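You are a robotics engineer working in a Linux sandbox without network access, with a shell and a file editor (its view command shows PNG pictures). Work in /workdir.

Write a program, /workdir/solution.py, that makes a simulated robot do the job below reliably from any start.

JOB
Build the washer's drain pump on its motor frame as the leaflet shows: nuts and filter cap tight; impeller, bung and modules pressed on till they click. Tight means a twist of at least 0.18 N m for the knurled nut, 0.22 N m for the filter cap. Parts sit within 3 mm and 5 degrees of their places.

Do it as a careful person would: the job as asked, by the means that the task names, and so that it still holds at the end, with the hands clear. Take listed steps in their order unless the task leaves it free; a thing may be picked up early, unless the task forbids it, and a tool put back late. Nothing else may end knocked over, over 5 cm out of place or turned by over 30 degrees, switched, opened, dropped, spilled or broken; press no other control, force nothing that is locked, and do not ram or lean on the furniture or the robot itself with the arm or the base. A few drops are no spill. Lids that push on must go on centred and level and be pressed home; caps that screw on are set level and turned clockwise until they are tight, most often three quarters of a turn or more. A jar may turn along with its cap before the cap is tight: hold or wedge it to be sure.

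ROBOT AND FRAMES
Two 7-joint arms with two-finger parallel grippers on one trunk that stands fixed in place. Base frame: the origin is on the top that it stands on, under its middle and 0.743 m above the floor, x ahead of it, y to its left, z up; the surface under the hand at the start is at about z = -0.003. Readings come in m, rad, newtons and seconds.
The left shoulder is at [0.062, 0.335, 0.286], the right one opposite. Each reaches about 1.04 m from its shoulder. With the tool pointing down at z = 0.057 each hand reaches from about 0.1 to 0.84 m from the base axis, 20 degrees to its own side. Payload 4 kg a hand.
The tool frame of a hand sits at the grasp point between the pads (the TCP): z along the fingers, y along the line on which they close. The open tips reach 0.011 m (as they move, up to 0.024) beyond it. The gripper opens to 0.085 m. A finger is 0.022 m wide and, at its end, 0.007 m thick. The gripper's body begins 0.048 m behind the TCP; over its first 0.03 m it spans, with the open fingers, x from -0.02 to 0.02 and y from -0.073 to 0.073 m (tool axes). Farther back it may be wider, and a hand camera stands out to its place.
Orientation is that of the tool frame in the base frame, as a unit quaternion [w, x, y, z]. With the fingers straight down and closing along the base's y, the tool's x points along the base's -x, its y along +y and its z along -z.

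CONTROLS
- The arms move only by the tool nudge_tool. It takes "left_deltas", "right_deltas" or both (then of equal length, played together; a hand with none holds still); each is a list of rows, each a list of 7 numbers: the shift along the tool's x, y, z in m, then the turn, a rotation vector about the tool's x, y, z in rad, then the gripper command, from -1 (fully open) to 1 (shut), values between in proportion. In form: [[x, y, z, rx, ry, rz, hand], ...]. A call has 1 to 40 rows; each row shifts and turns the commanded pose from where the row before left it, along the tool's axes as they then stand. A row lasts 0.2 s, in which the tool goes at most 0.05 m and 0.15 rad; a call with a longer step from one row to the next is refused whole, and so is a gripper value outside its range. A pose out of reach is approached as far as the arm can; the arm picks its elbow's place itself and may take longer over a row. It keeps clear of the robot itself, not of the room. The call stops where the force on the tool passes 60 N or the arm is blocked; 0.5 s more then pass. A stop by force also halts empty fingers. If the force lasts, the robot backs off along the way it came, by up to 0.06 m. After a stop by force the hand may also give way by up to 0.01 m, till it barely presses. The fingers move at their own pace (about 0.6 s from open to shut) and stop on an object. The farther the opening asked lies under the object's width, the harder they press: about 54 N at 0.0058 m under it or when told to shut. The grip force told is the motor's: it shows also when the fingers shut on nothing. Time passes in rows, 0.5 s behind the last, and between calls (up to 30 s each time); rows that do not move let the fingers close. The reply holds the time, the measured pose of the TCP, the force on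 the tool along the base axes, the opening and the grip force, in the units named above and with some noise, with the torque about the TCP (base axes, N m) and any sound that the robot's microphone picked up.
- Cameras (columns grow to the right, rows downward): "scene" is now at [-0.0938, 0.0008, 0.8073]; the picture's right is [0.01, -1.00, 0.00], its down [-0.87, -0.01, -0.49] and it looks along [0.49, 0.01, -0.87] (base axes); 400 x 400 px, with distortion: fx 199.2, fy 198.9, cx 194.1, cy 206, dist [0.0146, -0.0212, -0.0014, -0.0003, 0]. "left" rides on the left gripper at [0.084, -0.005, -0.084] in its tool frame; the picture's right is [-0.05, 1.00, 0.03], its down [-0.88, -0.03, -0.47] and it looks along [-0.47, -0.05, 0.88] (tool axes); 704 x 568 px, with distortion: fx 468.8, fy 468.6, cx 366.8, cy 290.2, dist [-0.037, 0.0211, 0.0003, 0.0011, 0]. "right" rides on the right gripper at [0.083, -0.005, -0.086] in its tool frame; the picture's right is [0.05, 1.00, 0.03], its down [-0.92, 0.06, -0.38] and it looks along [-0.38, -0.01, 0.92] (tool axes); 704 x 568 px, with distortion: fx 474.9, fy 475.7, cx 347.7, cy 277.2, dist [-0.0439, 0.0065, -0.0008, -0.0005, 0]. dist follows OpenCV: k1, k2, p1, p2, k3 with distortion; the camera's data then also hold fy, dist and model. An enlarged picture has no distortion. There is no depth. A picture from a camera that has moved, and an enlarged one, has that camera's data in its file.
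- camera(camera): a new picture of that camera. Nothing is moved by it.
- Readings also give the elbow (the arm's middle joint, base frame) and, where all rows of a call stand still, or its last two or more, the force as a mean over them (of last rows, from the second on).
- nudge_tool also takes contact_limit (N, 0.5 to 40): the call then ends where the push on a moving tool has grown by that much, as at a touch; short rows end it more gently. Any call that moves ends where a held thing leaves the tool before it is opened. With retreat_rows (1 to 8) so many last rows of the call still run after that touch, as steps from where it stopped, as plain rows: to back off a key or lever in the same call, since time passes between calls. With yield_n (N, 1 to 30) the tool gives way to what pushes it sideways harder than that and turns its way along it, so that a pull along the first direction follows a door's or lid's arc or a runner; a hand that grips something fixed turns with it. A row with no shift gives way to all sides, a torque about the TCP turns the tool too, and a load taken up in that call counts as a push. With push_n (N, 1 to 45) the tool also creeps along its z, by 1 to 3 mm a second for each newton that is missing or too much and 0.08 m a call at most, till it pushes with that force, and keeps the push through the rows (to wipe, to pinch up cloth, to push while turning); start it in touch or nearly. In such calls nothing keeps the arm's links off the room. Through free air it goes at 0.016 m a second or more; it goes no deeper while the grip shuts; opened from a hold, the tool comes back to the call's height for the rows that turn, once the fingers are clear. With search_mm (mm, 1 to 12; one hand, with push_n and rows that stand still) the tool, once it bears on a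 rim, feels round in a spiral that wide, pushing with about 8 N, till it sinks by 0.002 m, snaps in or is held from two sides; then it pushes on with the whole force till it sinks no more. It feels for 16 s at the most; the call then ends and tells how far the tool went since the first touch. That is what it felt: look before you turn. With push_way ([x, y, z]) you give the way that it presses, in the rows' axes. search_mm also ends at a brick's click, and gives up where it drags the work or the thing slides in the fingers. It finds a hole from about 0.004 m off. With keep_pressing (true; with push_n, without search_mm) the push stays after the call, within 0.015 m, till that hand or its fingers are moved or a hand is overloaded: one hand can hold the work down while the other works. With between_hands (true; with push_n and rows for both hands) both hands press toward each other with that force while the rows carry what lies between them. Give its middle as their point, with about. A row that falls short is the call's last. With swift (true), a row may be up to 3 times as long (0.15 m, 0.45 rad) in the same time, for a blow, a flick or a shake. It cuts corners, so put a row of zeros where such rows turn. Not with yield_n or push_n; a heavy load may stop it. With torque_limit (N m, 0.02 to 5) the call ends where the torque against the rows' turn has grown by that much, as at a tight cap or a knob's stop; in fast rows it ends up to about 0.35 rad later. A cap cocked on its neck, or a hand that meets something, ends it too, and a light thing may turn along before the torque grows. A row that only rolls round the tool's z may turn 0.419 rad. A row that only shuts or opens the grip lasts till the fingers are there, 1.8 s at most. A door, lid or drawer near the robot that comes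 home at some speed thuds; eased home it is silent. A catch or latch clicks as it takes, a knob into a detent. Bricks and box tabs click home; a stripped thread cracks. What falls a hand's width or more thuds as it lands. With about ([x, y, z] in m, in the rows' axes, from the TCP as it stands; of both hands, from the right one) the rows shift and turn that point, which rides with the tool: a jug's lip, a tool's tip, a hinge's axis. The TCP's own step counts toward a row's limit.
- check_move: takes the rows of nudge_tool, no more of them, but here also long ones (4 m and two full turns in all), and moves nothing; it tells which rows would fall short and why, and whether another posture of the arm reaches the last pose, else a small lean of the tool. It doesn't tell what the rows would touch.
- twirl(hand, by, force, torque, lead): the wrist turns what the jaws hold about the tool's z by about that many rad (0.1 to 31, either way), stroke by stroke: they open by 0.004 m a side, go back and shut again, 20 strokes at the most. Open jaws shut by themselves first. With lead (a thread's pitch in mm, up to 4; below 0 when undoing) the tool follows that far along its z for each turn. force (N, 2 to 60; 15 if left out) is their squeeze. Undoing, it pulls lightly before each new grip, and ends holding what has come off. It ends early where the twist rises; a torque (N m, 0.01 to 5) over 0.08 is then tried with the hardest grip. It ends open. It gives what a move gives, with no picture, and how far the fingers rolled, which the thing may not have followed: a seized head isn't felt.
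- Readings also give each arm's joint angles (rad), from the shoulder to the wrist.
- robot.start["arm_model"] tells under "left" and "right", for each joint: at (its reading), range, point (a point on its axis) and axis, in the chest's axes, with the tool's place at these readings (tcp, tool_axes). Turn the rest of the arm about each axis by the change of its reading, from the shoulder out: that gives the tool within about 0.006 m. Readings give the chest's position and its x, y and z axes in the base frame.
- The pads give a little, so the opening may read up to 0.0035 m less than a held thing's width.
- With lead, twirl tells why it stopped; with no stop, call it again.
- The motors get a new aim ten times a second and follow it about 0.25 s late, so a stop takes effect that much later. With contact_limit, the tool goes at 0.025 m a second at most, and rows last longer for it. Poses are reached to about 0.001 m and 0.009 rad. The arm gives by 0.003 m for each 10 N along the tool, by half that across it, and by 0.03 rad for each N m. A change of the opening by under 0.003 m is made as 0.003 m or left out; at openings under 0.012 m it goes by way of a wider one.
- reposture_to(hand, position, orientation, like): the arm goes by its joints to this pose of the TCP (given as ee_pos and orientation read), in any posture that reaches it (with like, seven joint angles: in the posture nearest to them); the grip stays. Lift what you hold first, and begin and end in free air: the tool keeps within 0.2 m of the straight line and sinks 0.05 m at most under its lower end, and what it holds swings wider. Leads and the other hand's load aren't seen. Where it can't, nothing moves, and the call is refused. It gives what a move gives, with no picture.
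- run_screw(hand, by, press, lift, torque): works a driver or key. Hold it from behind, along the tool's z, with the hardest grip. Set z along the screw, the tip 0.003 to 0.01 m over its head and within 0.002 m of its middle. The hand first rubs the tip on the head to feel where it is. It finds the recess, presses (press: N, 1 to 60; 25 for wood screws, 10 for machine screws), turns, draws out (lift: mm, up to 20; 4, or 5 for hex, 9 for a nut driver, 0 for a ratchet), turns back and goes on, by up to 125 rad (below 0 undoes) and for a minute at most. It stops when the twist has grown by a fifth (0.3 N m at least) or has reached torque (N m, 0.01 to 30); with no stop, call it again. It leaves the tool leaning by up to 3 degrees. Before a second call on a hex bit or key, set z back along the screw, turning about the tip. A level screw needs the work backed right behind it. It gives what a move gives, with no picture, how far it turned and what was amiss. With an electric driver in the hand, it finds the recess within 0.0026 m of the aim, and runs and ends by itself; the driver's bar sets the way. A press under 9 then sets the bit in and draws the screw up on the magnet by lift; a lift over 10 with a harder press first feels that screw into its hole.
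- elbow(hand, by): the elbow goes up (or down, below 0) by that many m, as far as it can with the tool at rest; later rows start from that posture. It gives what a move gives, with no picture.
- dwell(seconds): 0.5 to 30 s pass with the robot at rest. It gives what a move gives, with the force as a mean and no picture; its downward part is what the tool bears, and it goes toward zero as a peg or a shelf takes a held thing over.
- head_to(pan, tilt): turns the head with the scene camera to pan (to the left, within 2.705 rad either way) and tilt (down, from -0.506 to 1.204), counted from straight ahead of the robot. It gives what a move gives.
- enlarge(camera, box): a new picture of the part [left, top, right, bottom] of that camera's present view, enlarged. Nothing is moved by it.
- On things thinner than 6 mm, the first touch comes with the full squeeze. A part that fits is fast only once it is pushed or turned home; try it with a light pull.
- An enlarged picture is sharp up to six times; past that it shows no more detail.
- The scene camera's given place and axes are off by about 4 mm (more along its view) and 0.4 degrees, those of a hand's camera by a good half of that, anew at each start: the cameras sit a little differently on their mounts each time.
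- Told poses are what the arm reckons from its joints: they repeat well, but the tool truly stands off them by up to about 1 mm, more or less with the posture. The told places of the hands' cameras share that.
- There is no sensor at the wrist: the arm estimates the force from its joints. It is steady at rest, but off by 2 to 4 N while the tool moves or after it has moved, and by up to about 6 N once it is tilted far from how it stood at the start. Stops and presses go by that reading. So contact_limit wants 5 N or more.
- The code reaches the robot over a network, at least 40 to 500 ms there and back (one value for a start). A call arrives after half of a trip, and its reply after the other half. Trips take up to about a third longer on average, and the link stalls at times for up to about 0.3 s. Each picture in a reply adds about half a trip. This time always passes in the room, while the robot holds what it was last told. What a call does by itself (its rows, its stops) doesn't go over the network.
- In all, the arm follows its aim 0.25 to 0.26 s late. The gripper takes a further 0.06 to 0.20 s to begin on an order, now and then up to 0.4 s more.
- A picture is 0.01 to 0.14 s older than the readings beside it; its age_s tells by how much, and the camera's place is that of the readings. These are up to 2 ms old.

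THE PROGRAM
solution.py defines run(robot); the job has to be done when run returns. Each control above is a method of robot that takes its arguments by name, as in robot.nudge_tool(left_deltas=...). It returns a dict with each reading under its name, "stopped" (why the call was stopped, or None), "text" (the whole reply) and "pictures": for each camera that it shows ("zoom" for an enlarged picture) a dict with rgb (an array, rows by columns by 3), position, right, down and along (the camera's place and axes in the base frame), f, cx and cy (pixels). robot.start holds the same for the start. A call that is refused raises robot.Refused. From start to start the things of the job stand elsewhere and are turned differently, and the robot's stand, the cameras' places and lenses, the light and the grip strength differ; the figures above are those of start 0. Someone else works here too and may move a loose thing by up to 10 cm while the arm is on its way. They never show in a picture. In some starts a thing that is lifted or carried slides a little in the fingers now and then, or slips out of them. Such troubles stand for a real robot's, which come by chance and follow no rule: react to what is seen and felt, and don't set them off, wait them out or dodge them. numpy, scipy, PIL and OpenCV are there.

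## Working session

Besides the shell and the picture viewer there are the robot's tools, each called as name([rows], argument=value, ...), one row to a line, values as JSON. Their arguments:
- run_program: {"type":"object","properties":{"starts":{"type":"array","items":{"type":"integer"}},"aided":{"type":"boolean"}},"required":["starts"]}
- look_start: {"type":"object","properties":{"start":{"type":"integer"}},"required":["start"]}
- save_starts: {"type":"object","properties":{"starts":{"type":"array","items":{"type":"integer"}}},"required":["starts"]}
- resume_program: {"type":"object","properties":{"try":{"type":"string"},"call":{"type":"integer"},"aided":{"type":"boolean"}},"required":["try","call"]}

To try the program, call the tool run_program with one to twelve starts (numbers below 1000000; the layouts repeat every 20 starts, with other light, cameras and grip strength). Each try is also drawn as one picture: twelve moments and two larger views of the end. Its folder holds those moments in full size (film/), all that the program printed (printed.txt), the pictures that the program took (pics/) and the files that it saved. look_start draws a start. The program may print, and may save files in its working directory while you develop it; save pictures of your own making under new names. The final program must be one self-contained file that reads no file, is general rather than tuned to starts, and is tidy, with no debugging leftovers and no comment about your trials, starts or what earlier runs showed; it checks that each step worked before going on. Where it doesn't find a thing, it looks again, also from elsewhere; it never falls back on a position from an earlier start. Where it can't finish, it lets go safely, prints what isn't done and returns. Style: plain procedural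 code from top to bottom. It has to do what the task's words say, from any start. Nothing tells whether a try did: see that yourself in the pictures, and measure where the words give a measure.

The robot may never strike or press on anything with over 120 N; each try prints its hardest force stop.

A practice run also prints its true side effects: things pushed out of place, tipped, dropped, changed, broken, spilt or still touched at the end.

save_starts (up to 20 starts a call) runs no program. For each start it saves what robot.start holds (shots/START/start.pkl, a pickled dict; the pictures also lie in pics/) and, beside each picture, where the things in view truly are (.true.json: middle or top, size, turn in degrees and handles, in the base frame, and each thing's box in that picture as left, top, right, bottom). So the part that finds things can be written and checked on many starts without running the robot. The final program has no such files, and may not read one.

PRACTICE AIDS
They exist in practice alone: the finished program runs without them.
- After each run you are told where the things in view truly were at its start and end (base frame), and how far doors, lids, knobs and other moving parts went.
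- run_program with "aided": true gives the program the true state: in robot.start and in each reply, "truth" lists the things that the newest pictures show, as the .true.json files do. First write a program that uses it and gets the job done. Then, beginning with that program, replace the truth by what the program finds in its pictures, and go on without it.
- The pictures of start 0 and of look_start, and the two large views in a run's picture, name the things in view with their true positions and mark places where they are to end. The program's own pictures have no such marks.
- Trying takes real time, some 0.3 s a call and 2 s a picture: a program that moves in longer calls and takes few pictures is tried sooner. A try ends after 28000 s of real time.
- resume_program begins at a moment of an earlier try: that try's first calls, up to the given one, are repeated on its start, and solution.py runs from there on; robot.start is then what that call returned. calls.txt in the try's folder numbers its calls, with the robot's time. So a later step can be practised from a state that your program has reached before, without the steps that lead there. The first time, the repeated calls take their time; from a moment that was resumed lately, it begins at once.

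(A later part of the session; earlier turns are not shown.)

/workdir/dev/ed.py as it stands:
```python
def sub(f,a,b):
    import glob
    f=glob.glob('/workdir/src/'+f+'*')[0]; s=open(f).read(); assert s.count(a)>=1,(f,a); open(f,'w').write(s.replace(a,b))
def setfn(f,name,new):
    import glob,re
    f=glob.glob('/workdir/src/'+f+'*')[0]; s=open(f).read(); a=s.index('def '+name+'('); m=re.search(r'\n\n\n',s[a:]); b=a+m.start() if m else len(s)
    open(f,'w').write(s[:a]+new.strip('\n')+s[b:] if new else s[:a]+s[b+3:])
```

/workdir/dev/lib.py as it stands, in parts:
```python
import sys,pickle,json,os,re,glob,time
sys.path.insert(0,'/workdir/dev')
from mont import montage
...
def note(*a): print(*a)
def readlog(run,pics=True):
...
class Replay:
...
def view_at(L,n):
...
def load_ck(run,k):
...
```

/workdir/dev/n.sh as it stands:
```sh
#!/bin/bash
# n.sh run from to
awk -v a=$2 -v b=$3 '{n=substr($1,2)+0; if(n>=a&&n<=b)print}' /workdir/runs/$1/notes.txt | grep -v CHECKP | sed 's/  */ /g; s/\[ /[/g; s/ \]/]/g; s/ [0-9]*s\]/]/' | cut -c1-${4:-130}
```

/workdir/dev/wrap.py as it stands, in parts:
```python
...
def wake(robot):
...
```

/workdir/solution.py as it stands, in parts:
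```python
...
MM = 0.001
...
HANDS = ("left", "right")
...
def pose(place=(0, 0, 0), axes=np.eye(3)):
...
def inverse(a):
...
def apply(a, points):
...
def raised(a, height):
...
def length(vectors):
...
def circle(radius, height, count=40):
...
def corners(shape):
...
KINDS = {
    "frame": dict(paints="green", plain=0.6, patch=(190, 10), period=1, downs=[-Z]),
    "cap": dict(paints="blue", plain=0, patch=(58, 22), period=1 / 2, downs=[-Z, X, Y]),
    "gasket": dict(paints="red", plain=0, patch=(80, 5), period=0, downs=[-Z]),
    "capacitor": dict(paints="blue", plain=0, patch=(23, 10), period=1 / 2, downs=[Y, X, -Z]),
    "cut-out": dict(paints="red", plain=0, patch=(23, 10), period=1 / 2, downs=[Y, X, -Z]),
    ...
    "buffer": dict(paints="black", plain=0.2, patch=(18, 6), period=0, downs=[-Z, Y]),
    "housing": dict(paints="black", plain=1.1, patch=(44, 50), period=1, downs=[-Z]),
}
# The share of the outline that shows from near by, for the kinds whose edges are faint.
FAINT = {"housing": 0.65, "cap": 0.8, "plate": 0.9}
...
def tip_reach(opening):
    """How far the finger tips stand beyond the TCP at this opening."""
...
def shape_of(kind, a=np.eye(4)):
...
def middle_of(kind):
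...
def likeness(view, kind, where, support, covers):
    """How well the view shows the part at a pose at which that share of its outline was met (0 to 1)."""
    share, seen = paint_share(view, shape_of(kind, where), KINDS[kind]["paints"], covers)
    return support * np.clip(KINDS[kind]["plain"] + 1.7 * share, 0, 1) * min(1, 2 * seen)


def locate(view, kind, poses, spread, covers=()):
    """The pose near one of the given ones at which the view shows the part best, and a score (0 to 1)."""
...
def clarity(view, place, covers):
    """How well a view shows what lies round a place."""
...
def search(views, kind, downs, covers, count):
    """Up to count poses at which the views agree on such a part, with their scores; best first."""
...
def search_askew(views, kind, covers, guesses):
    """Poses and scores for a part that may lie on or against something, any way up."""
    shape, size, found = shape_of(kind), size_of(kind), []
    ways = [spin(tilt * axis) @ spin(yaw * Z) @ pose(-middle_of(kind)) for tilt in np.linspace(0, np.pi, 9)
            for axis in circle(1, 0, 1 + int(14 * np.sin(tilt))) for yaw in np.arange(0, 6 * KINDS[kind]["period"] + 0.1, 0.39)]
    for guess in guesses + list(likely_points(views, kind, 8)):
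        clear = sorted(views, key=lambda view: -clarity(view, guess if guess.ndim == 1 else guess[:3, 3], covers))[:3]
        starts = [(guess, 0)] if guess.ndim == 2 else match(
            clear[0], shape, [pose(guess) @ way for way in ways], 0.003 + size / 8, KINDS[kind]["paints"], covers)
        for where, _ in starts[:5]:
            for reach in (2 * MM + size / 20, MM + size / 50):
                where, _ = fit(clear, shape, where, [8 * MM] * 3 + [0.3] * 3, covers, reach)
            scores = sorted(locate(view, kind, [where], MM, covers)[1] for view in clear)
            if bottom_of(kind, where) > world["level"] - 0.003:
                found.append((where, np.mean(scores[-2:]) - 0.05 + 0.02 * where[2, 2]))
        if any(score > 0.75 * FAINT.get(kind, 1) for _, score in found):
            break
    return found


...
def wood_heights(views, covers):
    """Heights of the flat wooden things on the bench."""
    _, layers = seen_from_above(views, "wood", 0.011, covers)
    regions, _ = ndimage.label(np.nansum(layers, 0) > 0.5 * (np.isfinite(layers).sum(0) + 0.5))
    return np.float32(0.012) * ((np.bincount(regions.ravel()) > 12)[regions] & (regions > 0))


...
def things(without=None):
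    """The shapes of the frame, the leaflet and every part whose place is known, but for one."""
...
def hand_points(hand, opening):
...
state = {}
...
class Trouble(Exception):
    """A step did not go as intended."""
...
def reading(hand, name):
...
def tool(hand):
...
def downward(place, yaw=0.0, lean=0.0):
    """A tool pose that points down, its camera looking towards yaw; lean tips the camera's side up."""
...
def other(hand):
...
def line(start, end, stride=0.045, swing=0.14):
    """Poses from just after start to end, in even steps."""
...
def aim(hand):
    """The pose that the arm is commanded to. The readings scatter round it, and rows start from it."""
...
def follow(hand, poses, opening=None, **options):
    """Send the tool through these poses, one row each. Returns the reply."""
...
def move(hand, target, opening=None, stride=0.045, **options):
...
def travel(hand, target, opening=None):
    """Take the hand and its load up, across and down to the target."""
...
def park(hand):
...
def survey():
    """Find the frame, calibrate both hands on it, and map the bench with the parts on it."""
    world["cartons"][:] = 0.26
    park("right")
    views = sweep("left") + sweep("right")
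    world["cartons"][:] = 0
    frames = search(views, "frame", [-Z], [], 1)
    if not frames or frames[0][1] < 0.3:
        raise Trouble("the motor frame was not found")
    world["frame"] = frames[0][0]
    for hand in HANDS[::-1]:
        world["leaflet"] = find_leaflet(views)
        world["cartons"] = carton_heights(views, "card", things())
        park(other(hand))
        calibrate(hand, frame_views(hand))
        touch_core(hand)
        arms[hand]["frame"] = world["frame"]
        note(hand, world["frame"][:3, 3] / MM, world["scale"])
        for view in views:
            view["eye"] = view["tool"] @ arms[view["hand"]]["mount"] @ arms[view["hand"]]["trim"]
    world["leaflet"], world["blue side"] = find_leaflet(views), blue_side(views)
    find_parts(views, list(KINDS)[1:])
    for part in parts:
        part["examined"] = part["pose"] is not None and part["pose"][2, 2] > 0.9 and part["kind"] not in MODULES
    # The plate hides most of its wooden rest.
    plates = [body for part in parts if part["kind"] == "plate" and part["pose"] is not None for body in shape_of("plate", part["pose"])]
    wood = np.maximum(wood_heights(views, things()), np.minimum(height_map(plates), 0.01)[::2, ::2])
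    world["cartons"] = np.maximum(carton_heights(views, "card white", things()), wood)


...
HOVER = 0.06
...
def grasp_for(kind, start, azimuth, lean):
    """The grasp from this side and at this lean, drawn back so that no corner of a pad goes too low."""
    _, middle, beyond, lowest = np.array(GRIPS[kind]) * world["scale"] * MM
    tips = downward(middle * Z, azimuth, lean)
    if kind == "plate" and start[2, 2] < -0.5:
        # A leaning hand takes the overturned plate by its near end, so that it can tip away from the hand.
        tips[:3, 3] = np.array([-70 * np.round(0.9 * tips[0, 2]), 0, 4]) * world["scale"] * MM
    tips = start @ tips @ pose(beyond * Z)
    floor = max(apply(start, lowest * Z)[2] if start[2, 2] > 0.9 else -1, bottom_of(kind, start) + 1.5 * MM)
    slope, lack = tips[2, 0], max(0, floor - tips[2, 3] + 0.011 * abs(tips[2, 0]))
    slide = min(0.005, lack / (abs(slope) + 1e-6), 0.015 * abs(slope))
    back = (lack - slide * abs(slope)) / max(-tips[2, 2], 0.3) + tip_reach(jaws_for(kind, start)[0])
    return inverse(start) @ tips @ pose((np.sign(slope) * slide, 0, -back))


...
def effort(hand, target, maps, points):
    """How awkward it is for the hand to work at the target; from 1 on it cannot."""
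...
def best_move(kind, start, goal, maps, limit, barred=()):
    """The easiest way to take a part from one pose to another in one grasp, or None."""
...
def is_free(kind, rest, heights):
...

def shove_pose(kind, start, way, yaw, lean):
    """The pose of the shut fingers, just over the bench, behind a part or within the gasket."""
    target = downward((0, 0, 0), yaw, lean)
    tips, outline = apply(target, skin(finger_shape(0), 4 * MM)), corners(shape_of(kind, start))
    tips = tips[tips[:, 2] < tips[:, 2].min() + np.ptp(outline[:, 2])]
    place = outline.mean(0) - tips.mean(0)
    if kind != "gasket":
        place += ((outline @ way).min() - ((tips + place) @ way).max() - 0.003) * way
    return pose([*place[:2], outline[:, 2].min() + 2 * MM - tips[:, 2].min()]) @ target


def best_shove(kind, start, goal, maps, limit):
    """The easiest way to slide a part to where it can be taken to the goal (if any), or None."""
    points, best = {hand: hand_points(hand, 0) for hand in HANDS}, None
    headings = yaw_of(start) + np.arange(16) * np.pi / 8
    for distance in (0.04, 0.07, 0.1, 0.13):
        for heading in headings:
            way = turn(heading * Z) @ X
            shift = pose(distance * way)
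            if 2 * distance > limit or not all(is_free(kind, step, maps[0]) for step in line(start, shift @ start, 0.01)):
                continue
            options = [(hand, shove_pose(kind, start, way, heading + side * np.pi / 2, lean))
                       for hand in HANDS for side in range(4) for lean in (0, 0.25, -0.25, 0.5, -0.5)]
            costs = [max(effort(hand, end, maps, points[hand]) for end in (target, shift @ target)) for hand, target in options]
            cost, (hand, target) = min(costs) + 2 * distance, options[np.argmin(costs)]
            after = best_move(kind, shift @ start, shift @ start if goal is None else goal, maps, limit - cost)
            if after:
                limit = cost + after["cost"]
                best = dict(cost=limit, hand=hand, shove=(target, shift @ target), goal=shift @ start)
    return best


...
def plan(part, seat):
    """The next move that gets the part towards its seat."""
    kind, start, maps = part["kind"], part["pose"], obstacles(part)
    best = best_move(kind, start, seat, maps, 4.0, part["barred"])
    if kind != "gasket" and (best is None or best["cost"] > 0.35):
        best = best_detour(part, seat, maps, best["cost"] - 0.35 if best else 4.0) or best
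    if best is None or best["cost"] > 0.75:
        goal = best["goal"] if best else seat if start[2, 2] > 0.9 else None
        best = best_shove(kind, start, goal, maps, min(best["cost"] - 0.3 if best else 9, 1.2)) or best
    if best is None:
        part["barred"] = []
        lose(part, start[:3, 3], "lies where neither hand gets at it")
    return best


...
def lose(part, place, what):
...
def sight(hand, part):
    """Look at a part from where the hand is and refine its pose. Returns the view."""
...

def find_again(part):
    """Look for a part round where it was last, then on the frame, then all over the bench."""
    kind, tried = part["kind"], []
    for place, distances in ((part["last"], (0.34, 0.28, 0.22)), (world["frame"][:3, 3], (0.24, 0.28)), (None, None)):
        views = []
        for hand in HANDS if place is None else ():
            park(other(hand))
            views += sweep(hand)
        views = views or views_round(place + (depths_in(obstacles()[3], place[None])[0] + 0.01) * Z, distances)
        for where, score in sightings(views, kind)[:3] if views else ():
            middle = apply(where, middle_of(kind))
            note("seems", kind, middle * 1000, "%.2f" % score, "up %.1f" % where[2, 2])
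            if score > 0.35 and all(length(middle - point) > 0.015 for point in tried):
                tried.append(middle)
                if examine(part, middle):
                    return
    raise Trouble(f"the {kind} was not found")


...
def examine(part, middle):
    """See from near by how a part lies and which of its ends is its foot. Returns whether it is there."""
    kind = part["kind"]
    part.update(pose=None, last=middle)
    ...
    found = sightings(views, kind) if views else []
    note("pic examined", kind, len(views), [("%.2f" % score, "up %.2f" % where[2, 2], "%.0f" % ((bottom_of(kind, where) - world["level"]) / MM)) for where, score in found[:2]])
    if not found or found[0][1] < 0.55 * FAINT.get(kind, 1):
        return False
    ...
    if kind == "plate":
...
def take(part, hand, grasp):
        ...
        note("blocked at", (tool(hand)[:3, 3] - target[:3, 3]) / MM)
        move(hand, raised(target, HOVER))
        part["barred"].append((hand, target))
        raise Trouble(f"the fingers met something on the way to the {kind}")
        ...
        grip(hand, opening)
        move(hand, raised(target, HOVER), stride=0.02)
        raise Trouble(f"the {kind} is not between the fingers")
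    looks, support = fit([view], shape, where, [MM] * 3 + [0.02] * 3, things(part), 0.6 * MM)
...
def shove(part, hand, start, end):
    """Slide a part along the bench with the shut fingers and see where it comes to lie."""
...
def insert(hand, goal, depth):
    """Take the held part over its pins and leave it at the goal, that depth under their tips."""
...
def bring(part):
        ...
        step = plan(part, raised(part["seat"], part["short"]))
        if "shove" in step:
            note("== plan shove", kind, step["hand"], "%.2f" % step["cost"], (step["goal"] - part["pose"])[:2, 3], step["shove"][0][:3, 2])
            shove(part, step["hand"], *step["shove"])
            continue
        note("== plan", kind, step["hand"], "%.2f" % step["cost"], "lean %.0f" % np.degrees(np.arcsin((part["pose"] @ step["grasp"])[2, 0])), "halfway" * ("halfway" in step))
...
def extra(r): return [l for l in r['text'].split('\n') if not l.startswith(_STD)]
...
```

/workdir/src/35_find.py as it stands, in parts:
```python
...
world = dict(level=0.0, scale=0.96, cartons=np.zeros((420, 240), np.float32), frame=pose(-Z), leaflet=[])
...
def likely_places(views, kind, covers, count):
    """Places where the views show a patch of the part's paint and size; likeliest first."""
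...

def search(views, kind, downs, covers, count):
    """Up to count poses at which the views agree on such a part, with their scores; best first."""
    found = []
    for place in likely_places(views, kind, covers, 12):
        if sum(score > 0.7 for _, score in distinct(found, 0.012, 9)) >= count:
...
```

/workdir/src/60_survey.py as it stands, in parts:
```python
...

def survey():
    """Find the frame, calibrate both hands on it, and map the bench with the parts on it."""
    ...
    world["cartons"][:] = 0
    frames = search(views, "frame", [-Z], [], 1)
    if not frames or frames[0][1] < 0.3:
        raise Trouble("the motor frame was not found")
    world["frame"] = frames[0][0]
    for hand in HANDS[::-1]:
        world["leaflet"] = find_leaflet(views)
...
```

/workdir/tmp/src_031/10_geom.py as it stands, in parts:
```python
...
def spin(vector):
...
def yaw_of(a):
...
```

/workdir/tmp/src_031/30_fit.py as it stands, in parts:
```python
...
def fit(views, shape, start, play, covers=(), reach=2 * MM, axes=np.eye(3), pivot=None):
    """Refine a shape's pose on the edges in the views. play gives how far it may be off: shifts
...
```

View /workdir/tmp/a.png

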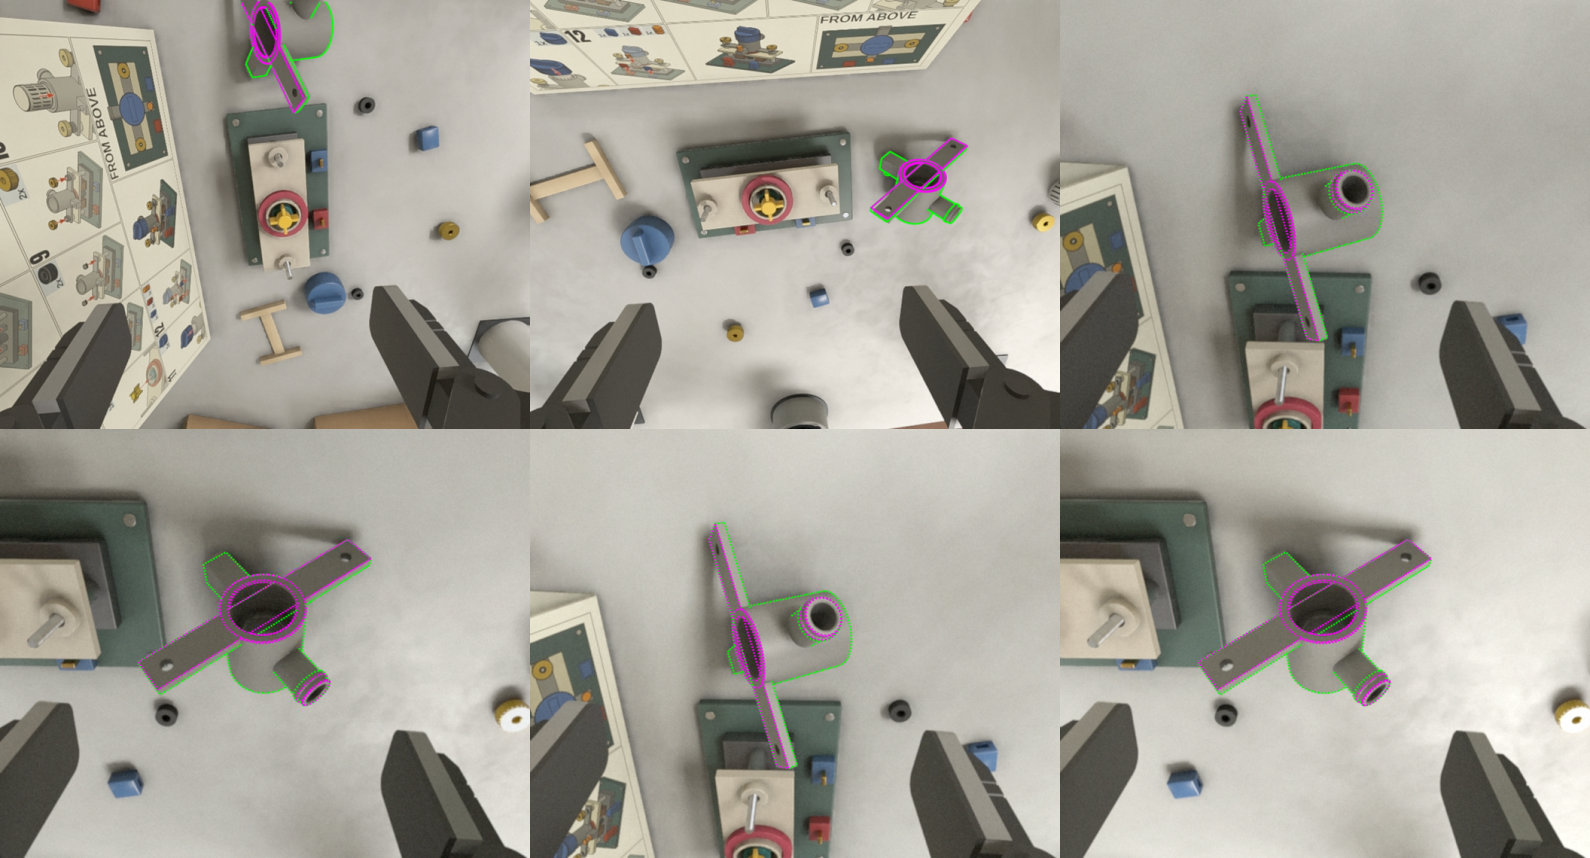

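```bash
cd /workdir && cat > tmp/e.py <<'E'
import sys; sys.path.insert(0,'/workdir/dev')
from ed import *
for f in ('35','60','80'): sub(f,' * FAINT.get(kind, 1)','')
sub('35','''    return support * np.clip(KINDS''','''    return min(support / FAINT.get(kind, 1), 1) * np.clip(KINDS''')
sub('35','min(support / FAINT.get(kind, 1), 1)','support / FAINT.get(kind, 1)')
sub('35','of its outline was met (0 to 1)."""','of its outline was met (0 to about 1)."""')
sub('20','# The share of the outline that shows from near by, for','# The share of the outline that usually shows, for')
sub('20','plain=1.1','plain=1')
sub('80','found[0][1] < 0.55','found[0][1] < 0.58')
# grasps
sub('70','''    tips = downward(middle * Z, azimuth, lean)
    if kind''','''    if start[2, 2] < 0.5 and kind != "housing":
        middle, beyond = middle if kind == "rotor" else (middle + 2 * middle_of(kind)[2]) / 3, max(beyond, 4 * MM)
    tips = downward(middle * Z, azimuth, lean)
    if kind''')
sub('70','slide = min(0.005, lack','slide = min(0.005 if start[2, 2] > -0.5 else 0.008, lack')
setfn('70','shove_pose','')
setfn('70','best_shove','''
def best_drag(kind, start, maps, limit):
    """The easiest way to drag a part, with the shut fingers on its top, to where there is room to grip it; or None."""
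    outline, options, best = corners(shape_of(kind, start)), [], None
    top = outline[outline[:, 2] > outline[:, 2].max() - 2 * MM].mean(0)
    for hand in HANDS:
        points = hand_points(hand, 0)
        targets = [downward(top, side * np.pi / 6, lean) @ pose((0.011 * np.sign(lean), 0, -tip_reach(0)))
                   for side in range(12) for lean in (0, 0.25, -0.25, 0.5, -0.5, 0.8)]
        options += [(effort(hand, target, maps, points), hand, target, points) for target in targets]
    options = sorted(options, key=lambda option: option[0])[:10]
    for way in np.vstack([circle(distance, 0, 16) for distance in (0.035, 0.06, 0.09, 0.13)]):
        end = pose(way) @ start
        toll = 2 * length(way) + 0.15 * (not is_free(kind, end, maps[-1]))
        if toll < limit and all(is_free(kind, step, maps[0]) for step in line(start, end, 0.01)[1:]):
            costs = [toll + max(cost, effort(hand, pose(way) @ target, maps, points)) for cost, hand, target, points in options]
            after = best_move(kind, end, end, maps, limit - min(costs))
            if after:
                limit, (_, hand, target, _) = min(costs) + after["cost"], options[np.argmin(costs)]
                best = dict(cost=limit, hand=hand, drag=(inverse(start) @ target, way))
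    return best
''')
sub('70','''    if best is None or best["cost"] > 0.75:
        goal = best["goal"] if best else seat if start[2, 2] > 0.9 else None
        best = best_shove(kind, start, goal, maps, min(best["cost"] - 0.3 if best else 9, 1.2)) or best
''','''    if best is None or best["cost"] > 0.5 and not best_move(kind, start, start, maps, 1.0, part["barred"]):
        best = best_drag(kind, start, maps, min(best["cost"] if best else 9, 1.6)) or best
''')
setfn('85','shove','''
def drag(part, hand, touch, way):
    """Drag a part by that way with the shut fingers on its top, and see where it comes to lie."""
    park(other(hand))
    travel(hand, raised(part["pose"] @ touch, HOVER), 0.04)
    sight(hand, part)
    target, middle = part["pose"] @ touch, apply(part["pose"], middle_of(part["kind"]))
    follow(hand, [raised(target, HOVER - 0.005)] * 4, 0)
    move(hand, raised(target, -0.012), stride=0.004, contact_limit=6)
    note("drag from", (tool(hand) - target)[:3, 3] / MM)
    part.update(pose=None, last=middle + way, barred=[])
    if tool(hand)[2, 3] < target[2, 3] + 0.006:
        follow(hand, [aim(hand)] * 3 + line(aim(hand), pose(way) @ aim(hand), 0.004),
               push_n=8, push_way=(-aim(hand)[2, :3]).tolist())
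    note("dragged", (tool(hand) - target)[:3, 3] / MM, reading(hand, "wrist_force"), part["last"] / MM, extra(state["reply"]))
    move(hand, raised(tool(hand), HOVER), stride=0.01)
    find_again(part)
''')
sub('90','''        if "shove" in step:
            note("== plan shove", kind, step["hand"], "%.2f" % step["cost"], (step["goal"] - part["pose"])[:2, 3], step["shove"][0][:3, 2])
            shove(part, step["hand"], *step["shove"])
''','''        if "drag" in step:
            note("== plan drag", kind, step["hand"], "%.2f" % step["cost"], step["drag"][1] / MM, (part["pose"] @ step["drag"][0])[:3, 2])
            drag(part, step["hand"], *step["drag"])
''')
sub('85','''    park(other(hand))
    travel(hand, raised(part["pose"] @ grasp, HOVER), opening)
    sight(hand, part)
    target = part["pose"] @ grasp
    move(hand, raised(target, HOVER - 0.005))
''','''    # The spout of a housing on its side is in the way from above, so there the hand comes along its fingers.
    back = pose(HOVER * (-(part["pose"] @ grasp)[:3, 2] if kind == "housing" else Z))
    park(other(hand))
    travel(hand, back @ part["pose"] @ grasp, opening)
    sight(hand, part)
    target = part["pose"] @ grasp
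    move(hand, raised(back @ target, -0.005))
''')
sub('85','''        move(hand, raised(target, HOVER))
        part["barred"]''','''        move(hand, back @ target)
        part["barred"]''')
sub('85','''        move(hand, raised(target, HOVER), stride=0.02)
        raise Trouble(f"the {kind} is not between the fingers")''','''        move(hand, back @ target, stride=0.02)
        part["barred"].append((hand, target))
        lose(part, part["pose"][:3, 3], "is not between the fingers")''')
sub('80','''def find_again(part):''','''def check_others(views, found):
    """Follow up the loose parts that have been knocked aside, as far as the views show them."""
    for part in parts:
        if part is not found and part["pose"] is not None and not part["fitted"]:
            kind, covers = part["kind"], things(part)
            clear = [view for view in views if clarity(view, apply(part["pose"], 2 * middle_of(kind)), covers) > 800]
            if clear and all(locate(view, kind, [part["pose"]], 2 * MM, covers)[1] < 0.6 for view in clear):
                for where, score in search(clear, kind, KINDS[kind]["downs"], covers, 1)[:1]:
                    note("other", kind, (where - part["pose"])[:3, 3] / MM, "%.2f" % score)
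                    if score > 0.7:
                        part.update(pose=where, examined=False)


def find_again(part):''')
sub('80','''                if examine(part, middle):
                    return
''','''                if examine(part, middle):
                    return check_others(views, part)
''')
sub('37','''    return np.float32(0.012) * ((np.bincount(regions.ravel()) > 12)[regions] & (regions > 0))''','''    return np.float32(0.012) * ndimage.binary_dilation((np.bincount(regions.ravel()) > 12)[regions] & (regions > 0))''')
E
python tmp/e.py; ./mk 7 035_start29/ck06.pkl; echo "_LOST=(0.39,0.06)" >> solution.py; cat > tmp/t.py <<'E'
exec(open('dev/lib.py').read())
L=readlog('035_start37'); print([n for n in range(60) if L[n][0]=='enlarge'])
E
python dev/show.py 035_start37 320 $(python tmp/t.py | tr -d '[],' | tr ' ' '\n' | tail -n +13)
```

```text
(no output)
```

View /workdir/tmp/a.png

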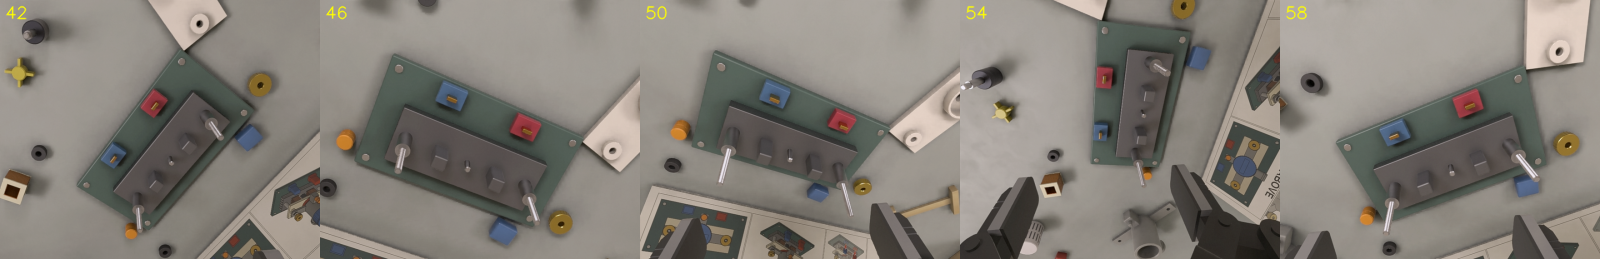

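resume_program(try="035_start29", call=355)

```text
start 29: the program ran to its end; ended at 771 s after 84 calls; force stops 0; side effects: none; picture: runs/036_start29/film.png
truly, at the start (base frame, m): magnet rotor middle [0.243, 0.104, 0.02], turned 21.0 degrees; copper coil middle [0.356, -0.103, 0.004], turned -34.0 degrees; copper coil middle [0.246, -0.319, 0.004], turned -78.0 degrees; bearing plate middle [0.471, 0.427, 0.009], turned -18.0 degrees; shaft seal middle [0.321, -0.026, -0.004], turned -102.0 degrees; housing gasket middle [0.35, 0.287, -0.006]; pump housing middle [0.563, -0.27, 0.019], turned 152.0 degrees; rubber buffer middle [0.346, 0.086, -0.005], turned 2.0 degrees; rubber buffer middle [0.346, 0.043, -0.005], turned 17.0 degrees; lint filter middle [0.514, 0.259, 0.012], turned 171.0 degrees; impeller middle [0.386, 0.042, -0.003], turned -142.0 degrees; knurled nut middle [0.387, 0.192, -0.002], turned 66.0 degrees; knurled nut middle [0.429, 0.335, -0.002], turned 99.0 degrees; filter cap middle [0.273, 0.32, 0.01], turned 125.0 degrees; cut-out module middle [0.45, -0.053, -0.002], turned -102.0 degrees; capacitor module middle [0.47, -0.095, -0.002], turned -18.0 degrees
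truly, at the end (base frame, m): bearing plate middle [0.474, 0.057, 0.053], turned -95.0 degrees; shaft seal middle [0.473, 0.057, 0.055], turned -95.0 degrees; housing gasket middle [0.472, 0.057, 0.053]; pump housing middle [0.563, -0.27, 0.019], turned 152.0 degrees; rubber buffer middle [0.346, 0.086, -0.005], turned 2.0 degrees; rubber buffer middle [0.341, 0.05, -0.005], turned 25.0 degrees; lint filter middle [0.514, 0.259, 0.012], turned 171.0 degrees; impeller middle [0.474, 0.057, 0.07], turned -95.0 degrees; knurled nut middle [0.387, 0.192, -0.002], turned 66.0 degrees; knurled nut middle [0.429, 0.335, -0.002], turned 99.0 degrees; filter cap middle [0.273, 0.32, 0.01], turned 125.0 degrees; leaflet middle [0.676, 0.065, 0.122], turned -93.0 degrees; ribbed rest middle [0.545, 0.37, -0.003], turned -76.0 degrees; drive belt pack middle [0.269, -0.452, 0.022], turned -103.0 degrees
```

```bash
cd /workdir && cat > dev/f <<'E'
#!/bin/bash
echo "# $1"; /workdir/dev/n.sh $1 ${2:-0} ${3:-9999} ${4:-125} | grep -v -E "kept|frame|untwist|now |elbow|purpose|slip "
E
chmod +x dev/f; dev/f 036_start29; cat > tmp/t.py <<'E'
exec(open('dev/lib.py').read())
for run_ in sys.argv[1:]:
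    L=readlog(run_); n0=load_ck(run_,0); out=[]
    for n in range(n0):
        if L[n][0]=='enlarge' and L[n-1][0]=='dwell':
            v=view_at(L,n); where=world['frame']
            for reach in (6*MM,3*MM): where,s=fit([v],shape_of('frame'),where,[0.02]*6,reach=reach)
            out.append('%s%.2f'%(v['hand'][0],s))
    print(run_,*out)
E
python tmp/t.py 035_start37 035_start36 035_start32 035_start24
```

```text
# 036_start29
[328] seems impeller [397.3 60.83 -3.3] 0.83 up 1.0
[337] pic examined impeller 3 [('0.92', 'up 1.00', '-0')]
[340] sight impeller left 0.94 [0.13 -0.34 0.] [-0.04 0.02 0.39]
[340] pic foot impeller -0.00 0.00
[340] other buffer [-4.63 6.72 -0.] 0.99
[340] other nut [134. 150.75 12.15] 0.55
[340] other nut [3.08 6.17 12.15] 0.46
[340] == plan drag impeller right 0.18 [-34.44 -83.15 0.] [-0. 0. -1.]
[346] sight impeller right 0.96 [0.84 0.14 0.] [0. -0.03 -0.11]
[348] drag from [0.49 0.09 1.22]
[349] dragged [-32.71 -79.71 1.32] [-0.5 2.9 8.1] [363.69 -22.44 -3.29] []
[359] seems impeller [366.94 -15.25 -3.3] 0.85 up 1.0
[368] pic examined impeller 3 [('0.93', 'up 1.00', '-0')]
[371] sight impeller right 0.94 [0.25 -0.28 0.] [-0.05 0. 0.11]
[371] pic foot impeller -0.00 0.00
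[371] other nut [-2.85 5.08 12.14] 0.58
[371] == plan impeller left 0.00 lean 0 
[377] sight impeller left 0.94 [-0.1 -0.15 0.] [-0.03 -0.03 0.02]
[381] gripped 28.9 of 29.0, 37 N, 0.88 [-0.03 0.7 -0.21] [0.21 0.56 -0.01]
[392] lowered [1.3 -0.54 9.05] [-1.2 0.5 -0.5] True None
[393] push 12 {'search_mm': 3} [-1.9 1.2 1.1] ['the left tool went since the first touch: [0.0004, 0.0004, -0.0068]', 'stoppe
[393] searched [0.7 -0.34 1.25] tilt 0.6 [0.59 -0.09 1.26]
[396] push 14 {} [-5. 3.1 14.1] []
[397] push 24 {} [-5.4 4.7 22.1] ['heard: snap']
[397] end [1.3 -0.04 -0.25]
[402] pic seat impeller 0.59 [0.11 -0.63 0.44] 0.42
035_start37 r0.82 r0.85 r0.85 r0.78 r0.85 r0.83 r0.82 r0.86 r0.80 r0.86 l0.81 l0.80 l0.83 l0.86 l0.81
035_start36 r0.85 r0.86 r0.86 r0.78 r0.85 l0.84 l0.86 l0.85 l0.81
035_start32 r0.73 r0.84 r0.83 r0.79 r0.81 l0.79 l0.88 l0.87 l0.87 l0.89
035_start24 r0.82 r0.90 r0.74 r0.84 r0.86 l0.89 l0.86 l0.76 l0.80 l0.84
```

```bash
cd /workdir && cat > tmp/t.py <<'E'
exec(open('dev/lib.py').read())
run_='035_start37'; L=readlog(run_); R=Replay(run_); wake(R)
ns=[n for n in range(60) if L[n][0]=='enlarge']
views=[view_at(L,n) for n in ns]
f=search(views[:12],'frame',[-Z],[],1); frame=f[0][0]; print([(w[:3,3],np.degrees(yaw_of(w)),s) for w,s in f])
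for view in views[12:]:
    where,s0=locate(view,"frame",[frame@spin(a*Z) for a in (-0.06,-0.03,0,0.03,0.06)],0.03); o=[where[:3,3],s0]
    for reach in (6*MM,3*MM): where,s=fit([view],shape_of('frame'),where,[0.02]*6,reach=reach); o+=[where[:3,3],round(s,2)]
    print(*o)
load_ck(run_,0); print(world['frame'][:3,3],np.degrees(yaw_of(world['frame'])))
E
python tmp/t.py
```

```text
[(array([0.458, 0.135, 0.   ]), np.float64(89.48875323692289), np.float64(0.35031721141514993))]
[0.489 0.129 0.   ] 0.2661110504648572 [ 0.496  0.128 -0.018] 0.35 [ 0.496  0.128 -0.017] 0.35
[0.49  0.132 0.   ] 0.17183721012975453 [ 0.494  0.132 -0.019] 0.47 [ 0.494  0.132 -0.019] 0.47
[0.488 0.132 0.   ] 0.19952301271930611 [0.491 0.134 0.   ] 0.27 [0.49  0.134 0.001] 0.28
[0.488 0.129 0.   ] 0.30273278214290017 [ 0.488  0.129 -0.   ] 0.31 [ 0.488  0.129 -0.   ] 0.31
[0.491 0.125 0.   ] 0.18713414430781777 [0.491 0.125 0.003] 0.25 [0.491 0.125 0.004] 0.27
[ 0.49   0.132 -0.004] -90.6350569364116
```

```bash
cd /workdir && cat > tmp/e.py <<'E'
import sys; sys.path.insert(0,'/workdir/dev')
from ed import *
sub('60','''    frames = search(views, "frame", [-Z], [], 1)
    if not frames or frames[0][1] < 0.3:
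        raise Trouble("the motor frame was not found")
    world["frame"] = frames[0][0]
''','''    find_frame(views)
''')
sub('60','''def survey():''','''def find_frame(views):
    """Find roughly where the frame stands and how large the kit is."""
    found = []
    for scale in (0.92, 0.95, 0.98, 1.01):
        world["scale"] = scale
        found += [(score, scale, where) for where, score in search(views, "frame", [-Z], [], 1, 4)]
    note("frames", [("%.2f" % score, scale, "%.0f" % np.degrees(yaw_of(where))) for score, scale, where in found])
    if not found:
        raise Trouble("the motor frame was not found")
    _, world["scale"], world["frame"] = max(found, key=lambda entry: entry[0])


def survey():''')
sub('35','def search(views, kind, downs, covers, count):','def search(views, kind, downs, covers, count, places=12):')
sub('35','likely_places(views, kind, covers, 12)','likely_places(views, kind, covers, places)')
E
python tmp/e.py; cat > tmp/t.py <<'E'
exec(open('dev/lib.py').read())
for run_ in sys.argv[1:]:
    R=Replay(run_); L=R.log; wake(R); world['level']=0
    views=[view_at(L,n) for n in [n for n in range(60) if L[n][0]=='enlarge'][:12]]
    t=time.time(); find_frame(views); del R,L
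print(time.time()-t)
E
python tmp/t.py 035_start37 035_start36 035_start32 035_start24 030_start43 030_start58 > tmp/o1 & python tmp/t.py 035_start29 035_start25 030_start47 030_start50 031_start0 031_start1; wait; cat tmp/o1
```

```text
frames [('0.78', 0.92, '-95'), ('0.47', 0.95, '-95'), ('0.36', 0.98, '85'), ('0.36', 1.01, '-95')]
frames [('0.35', 0.92, '-95'), ('0.64', 0.95, '-93'), ('0.50', 0.98, '-94'), ('0.35', 1.01, '87')]
frames [('0.78', 0.92, '-83'), ('0.51', 0.95, '-84'), ('0.43', 0.98, '-83'), ('0.35', 1.01, '-83')]
frames [('0.43', 0.92, '-85'), ('0.52', 0.95, '-83'), ('0.87', 0.98, '-83'), ('0.43', 1.01, '-84')]
frames [('0.44', 0.95, '-89'), ('0.75', 0.98, '-89'), ('0.48', 1.01, '-89')]
frames [('0.77', 0.92, '-88'), ('0.59', 0.95, '-87'), ('0.43', 0.98, '-88'), ('0.35', 1.01, '-87')]
22.783477783203125
frames [('0.79', 0.92, '-91'), ('0.43', 0.95, '-90'), ('0.49', 0.98, '-90'), ('0.47', 1.01, '-91')]
frames [('0.47', 0.92, '-96'), ('0.70', 0.95, '-96'), ('0.56', 0.98, '-96'), ('0.45', 1.01, '-95')]
frames [('0.36', 0.92, '-85'), ('0.46', 0.95, '-86'), ('0.70', 0.98, '-85'), ('0.49', 1.01, '-85')]
frames [('0.57', 0.92, '-96'), ('0.77', 0.95, '-96'), ('0.49', 0.98, '-96'), ('0.38', 1.01, '-96')]
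frames [('0.71', 0.92, '-93'), ('0.53', 0.95, '-93'), ('0.52', 0.98, '-93'), ('0.40', 1.01, '-93')]
frames [('0.70', 0.92, '-84'), ('0.52', 0.95, '-85'), ('0.41', 0.98, '-85'), ('0.38', 1.01, '-85')]
33.11196422576904
```

```bash
cd /workdir && cat mk && wc -l src/*.py && ls runs | tail -20 && ./mk && wc -l solution.py
```

```text
#!/bin/bash
# mk [stop] [resume checkpoint]
cd /workdir; cat src/*.py dev/wrap.py > solution.py
[ -n "$1" ] && echo "_STOP=$1" >> solution.py
[ -n "$2" ] && echo "_RESUME='/workdir/runs/$2'" >> solution.py
python -m py_compile solution.py
  161 src/10_geom.py
   81 src/20_parts.py
   25 src/25_hand.py
  113 src/30_fit.py
  252 src/35_find.py
  115 src/37_map.py
  234 src/40_motion.py
   58 src/50_look.py
  146 src/60_survey.py
  180 src/70_plan.py
  119 src/80_track.py
  163 src/85_hold.py
  271 src/90_fit.py
 1918 total
031_start9
032_start1
033_start1
034_start12
034_start16
034_start17
034_start2
034_start4
034_start5
034_start6
034_start9
035_start22
035_start24
035_start25
035_start26
035_start29
035_start32
035_start36
035_start37
036_start29
1958 solution.py
```

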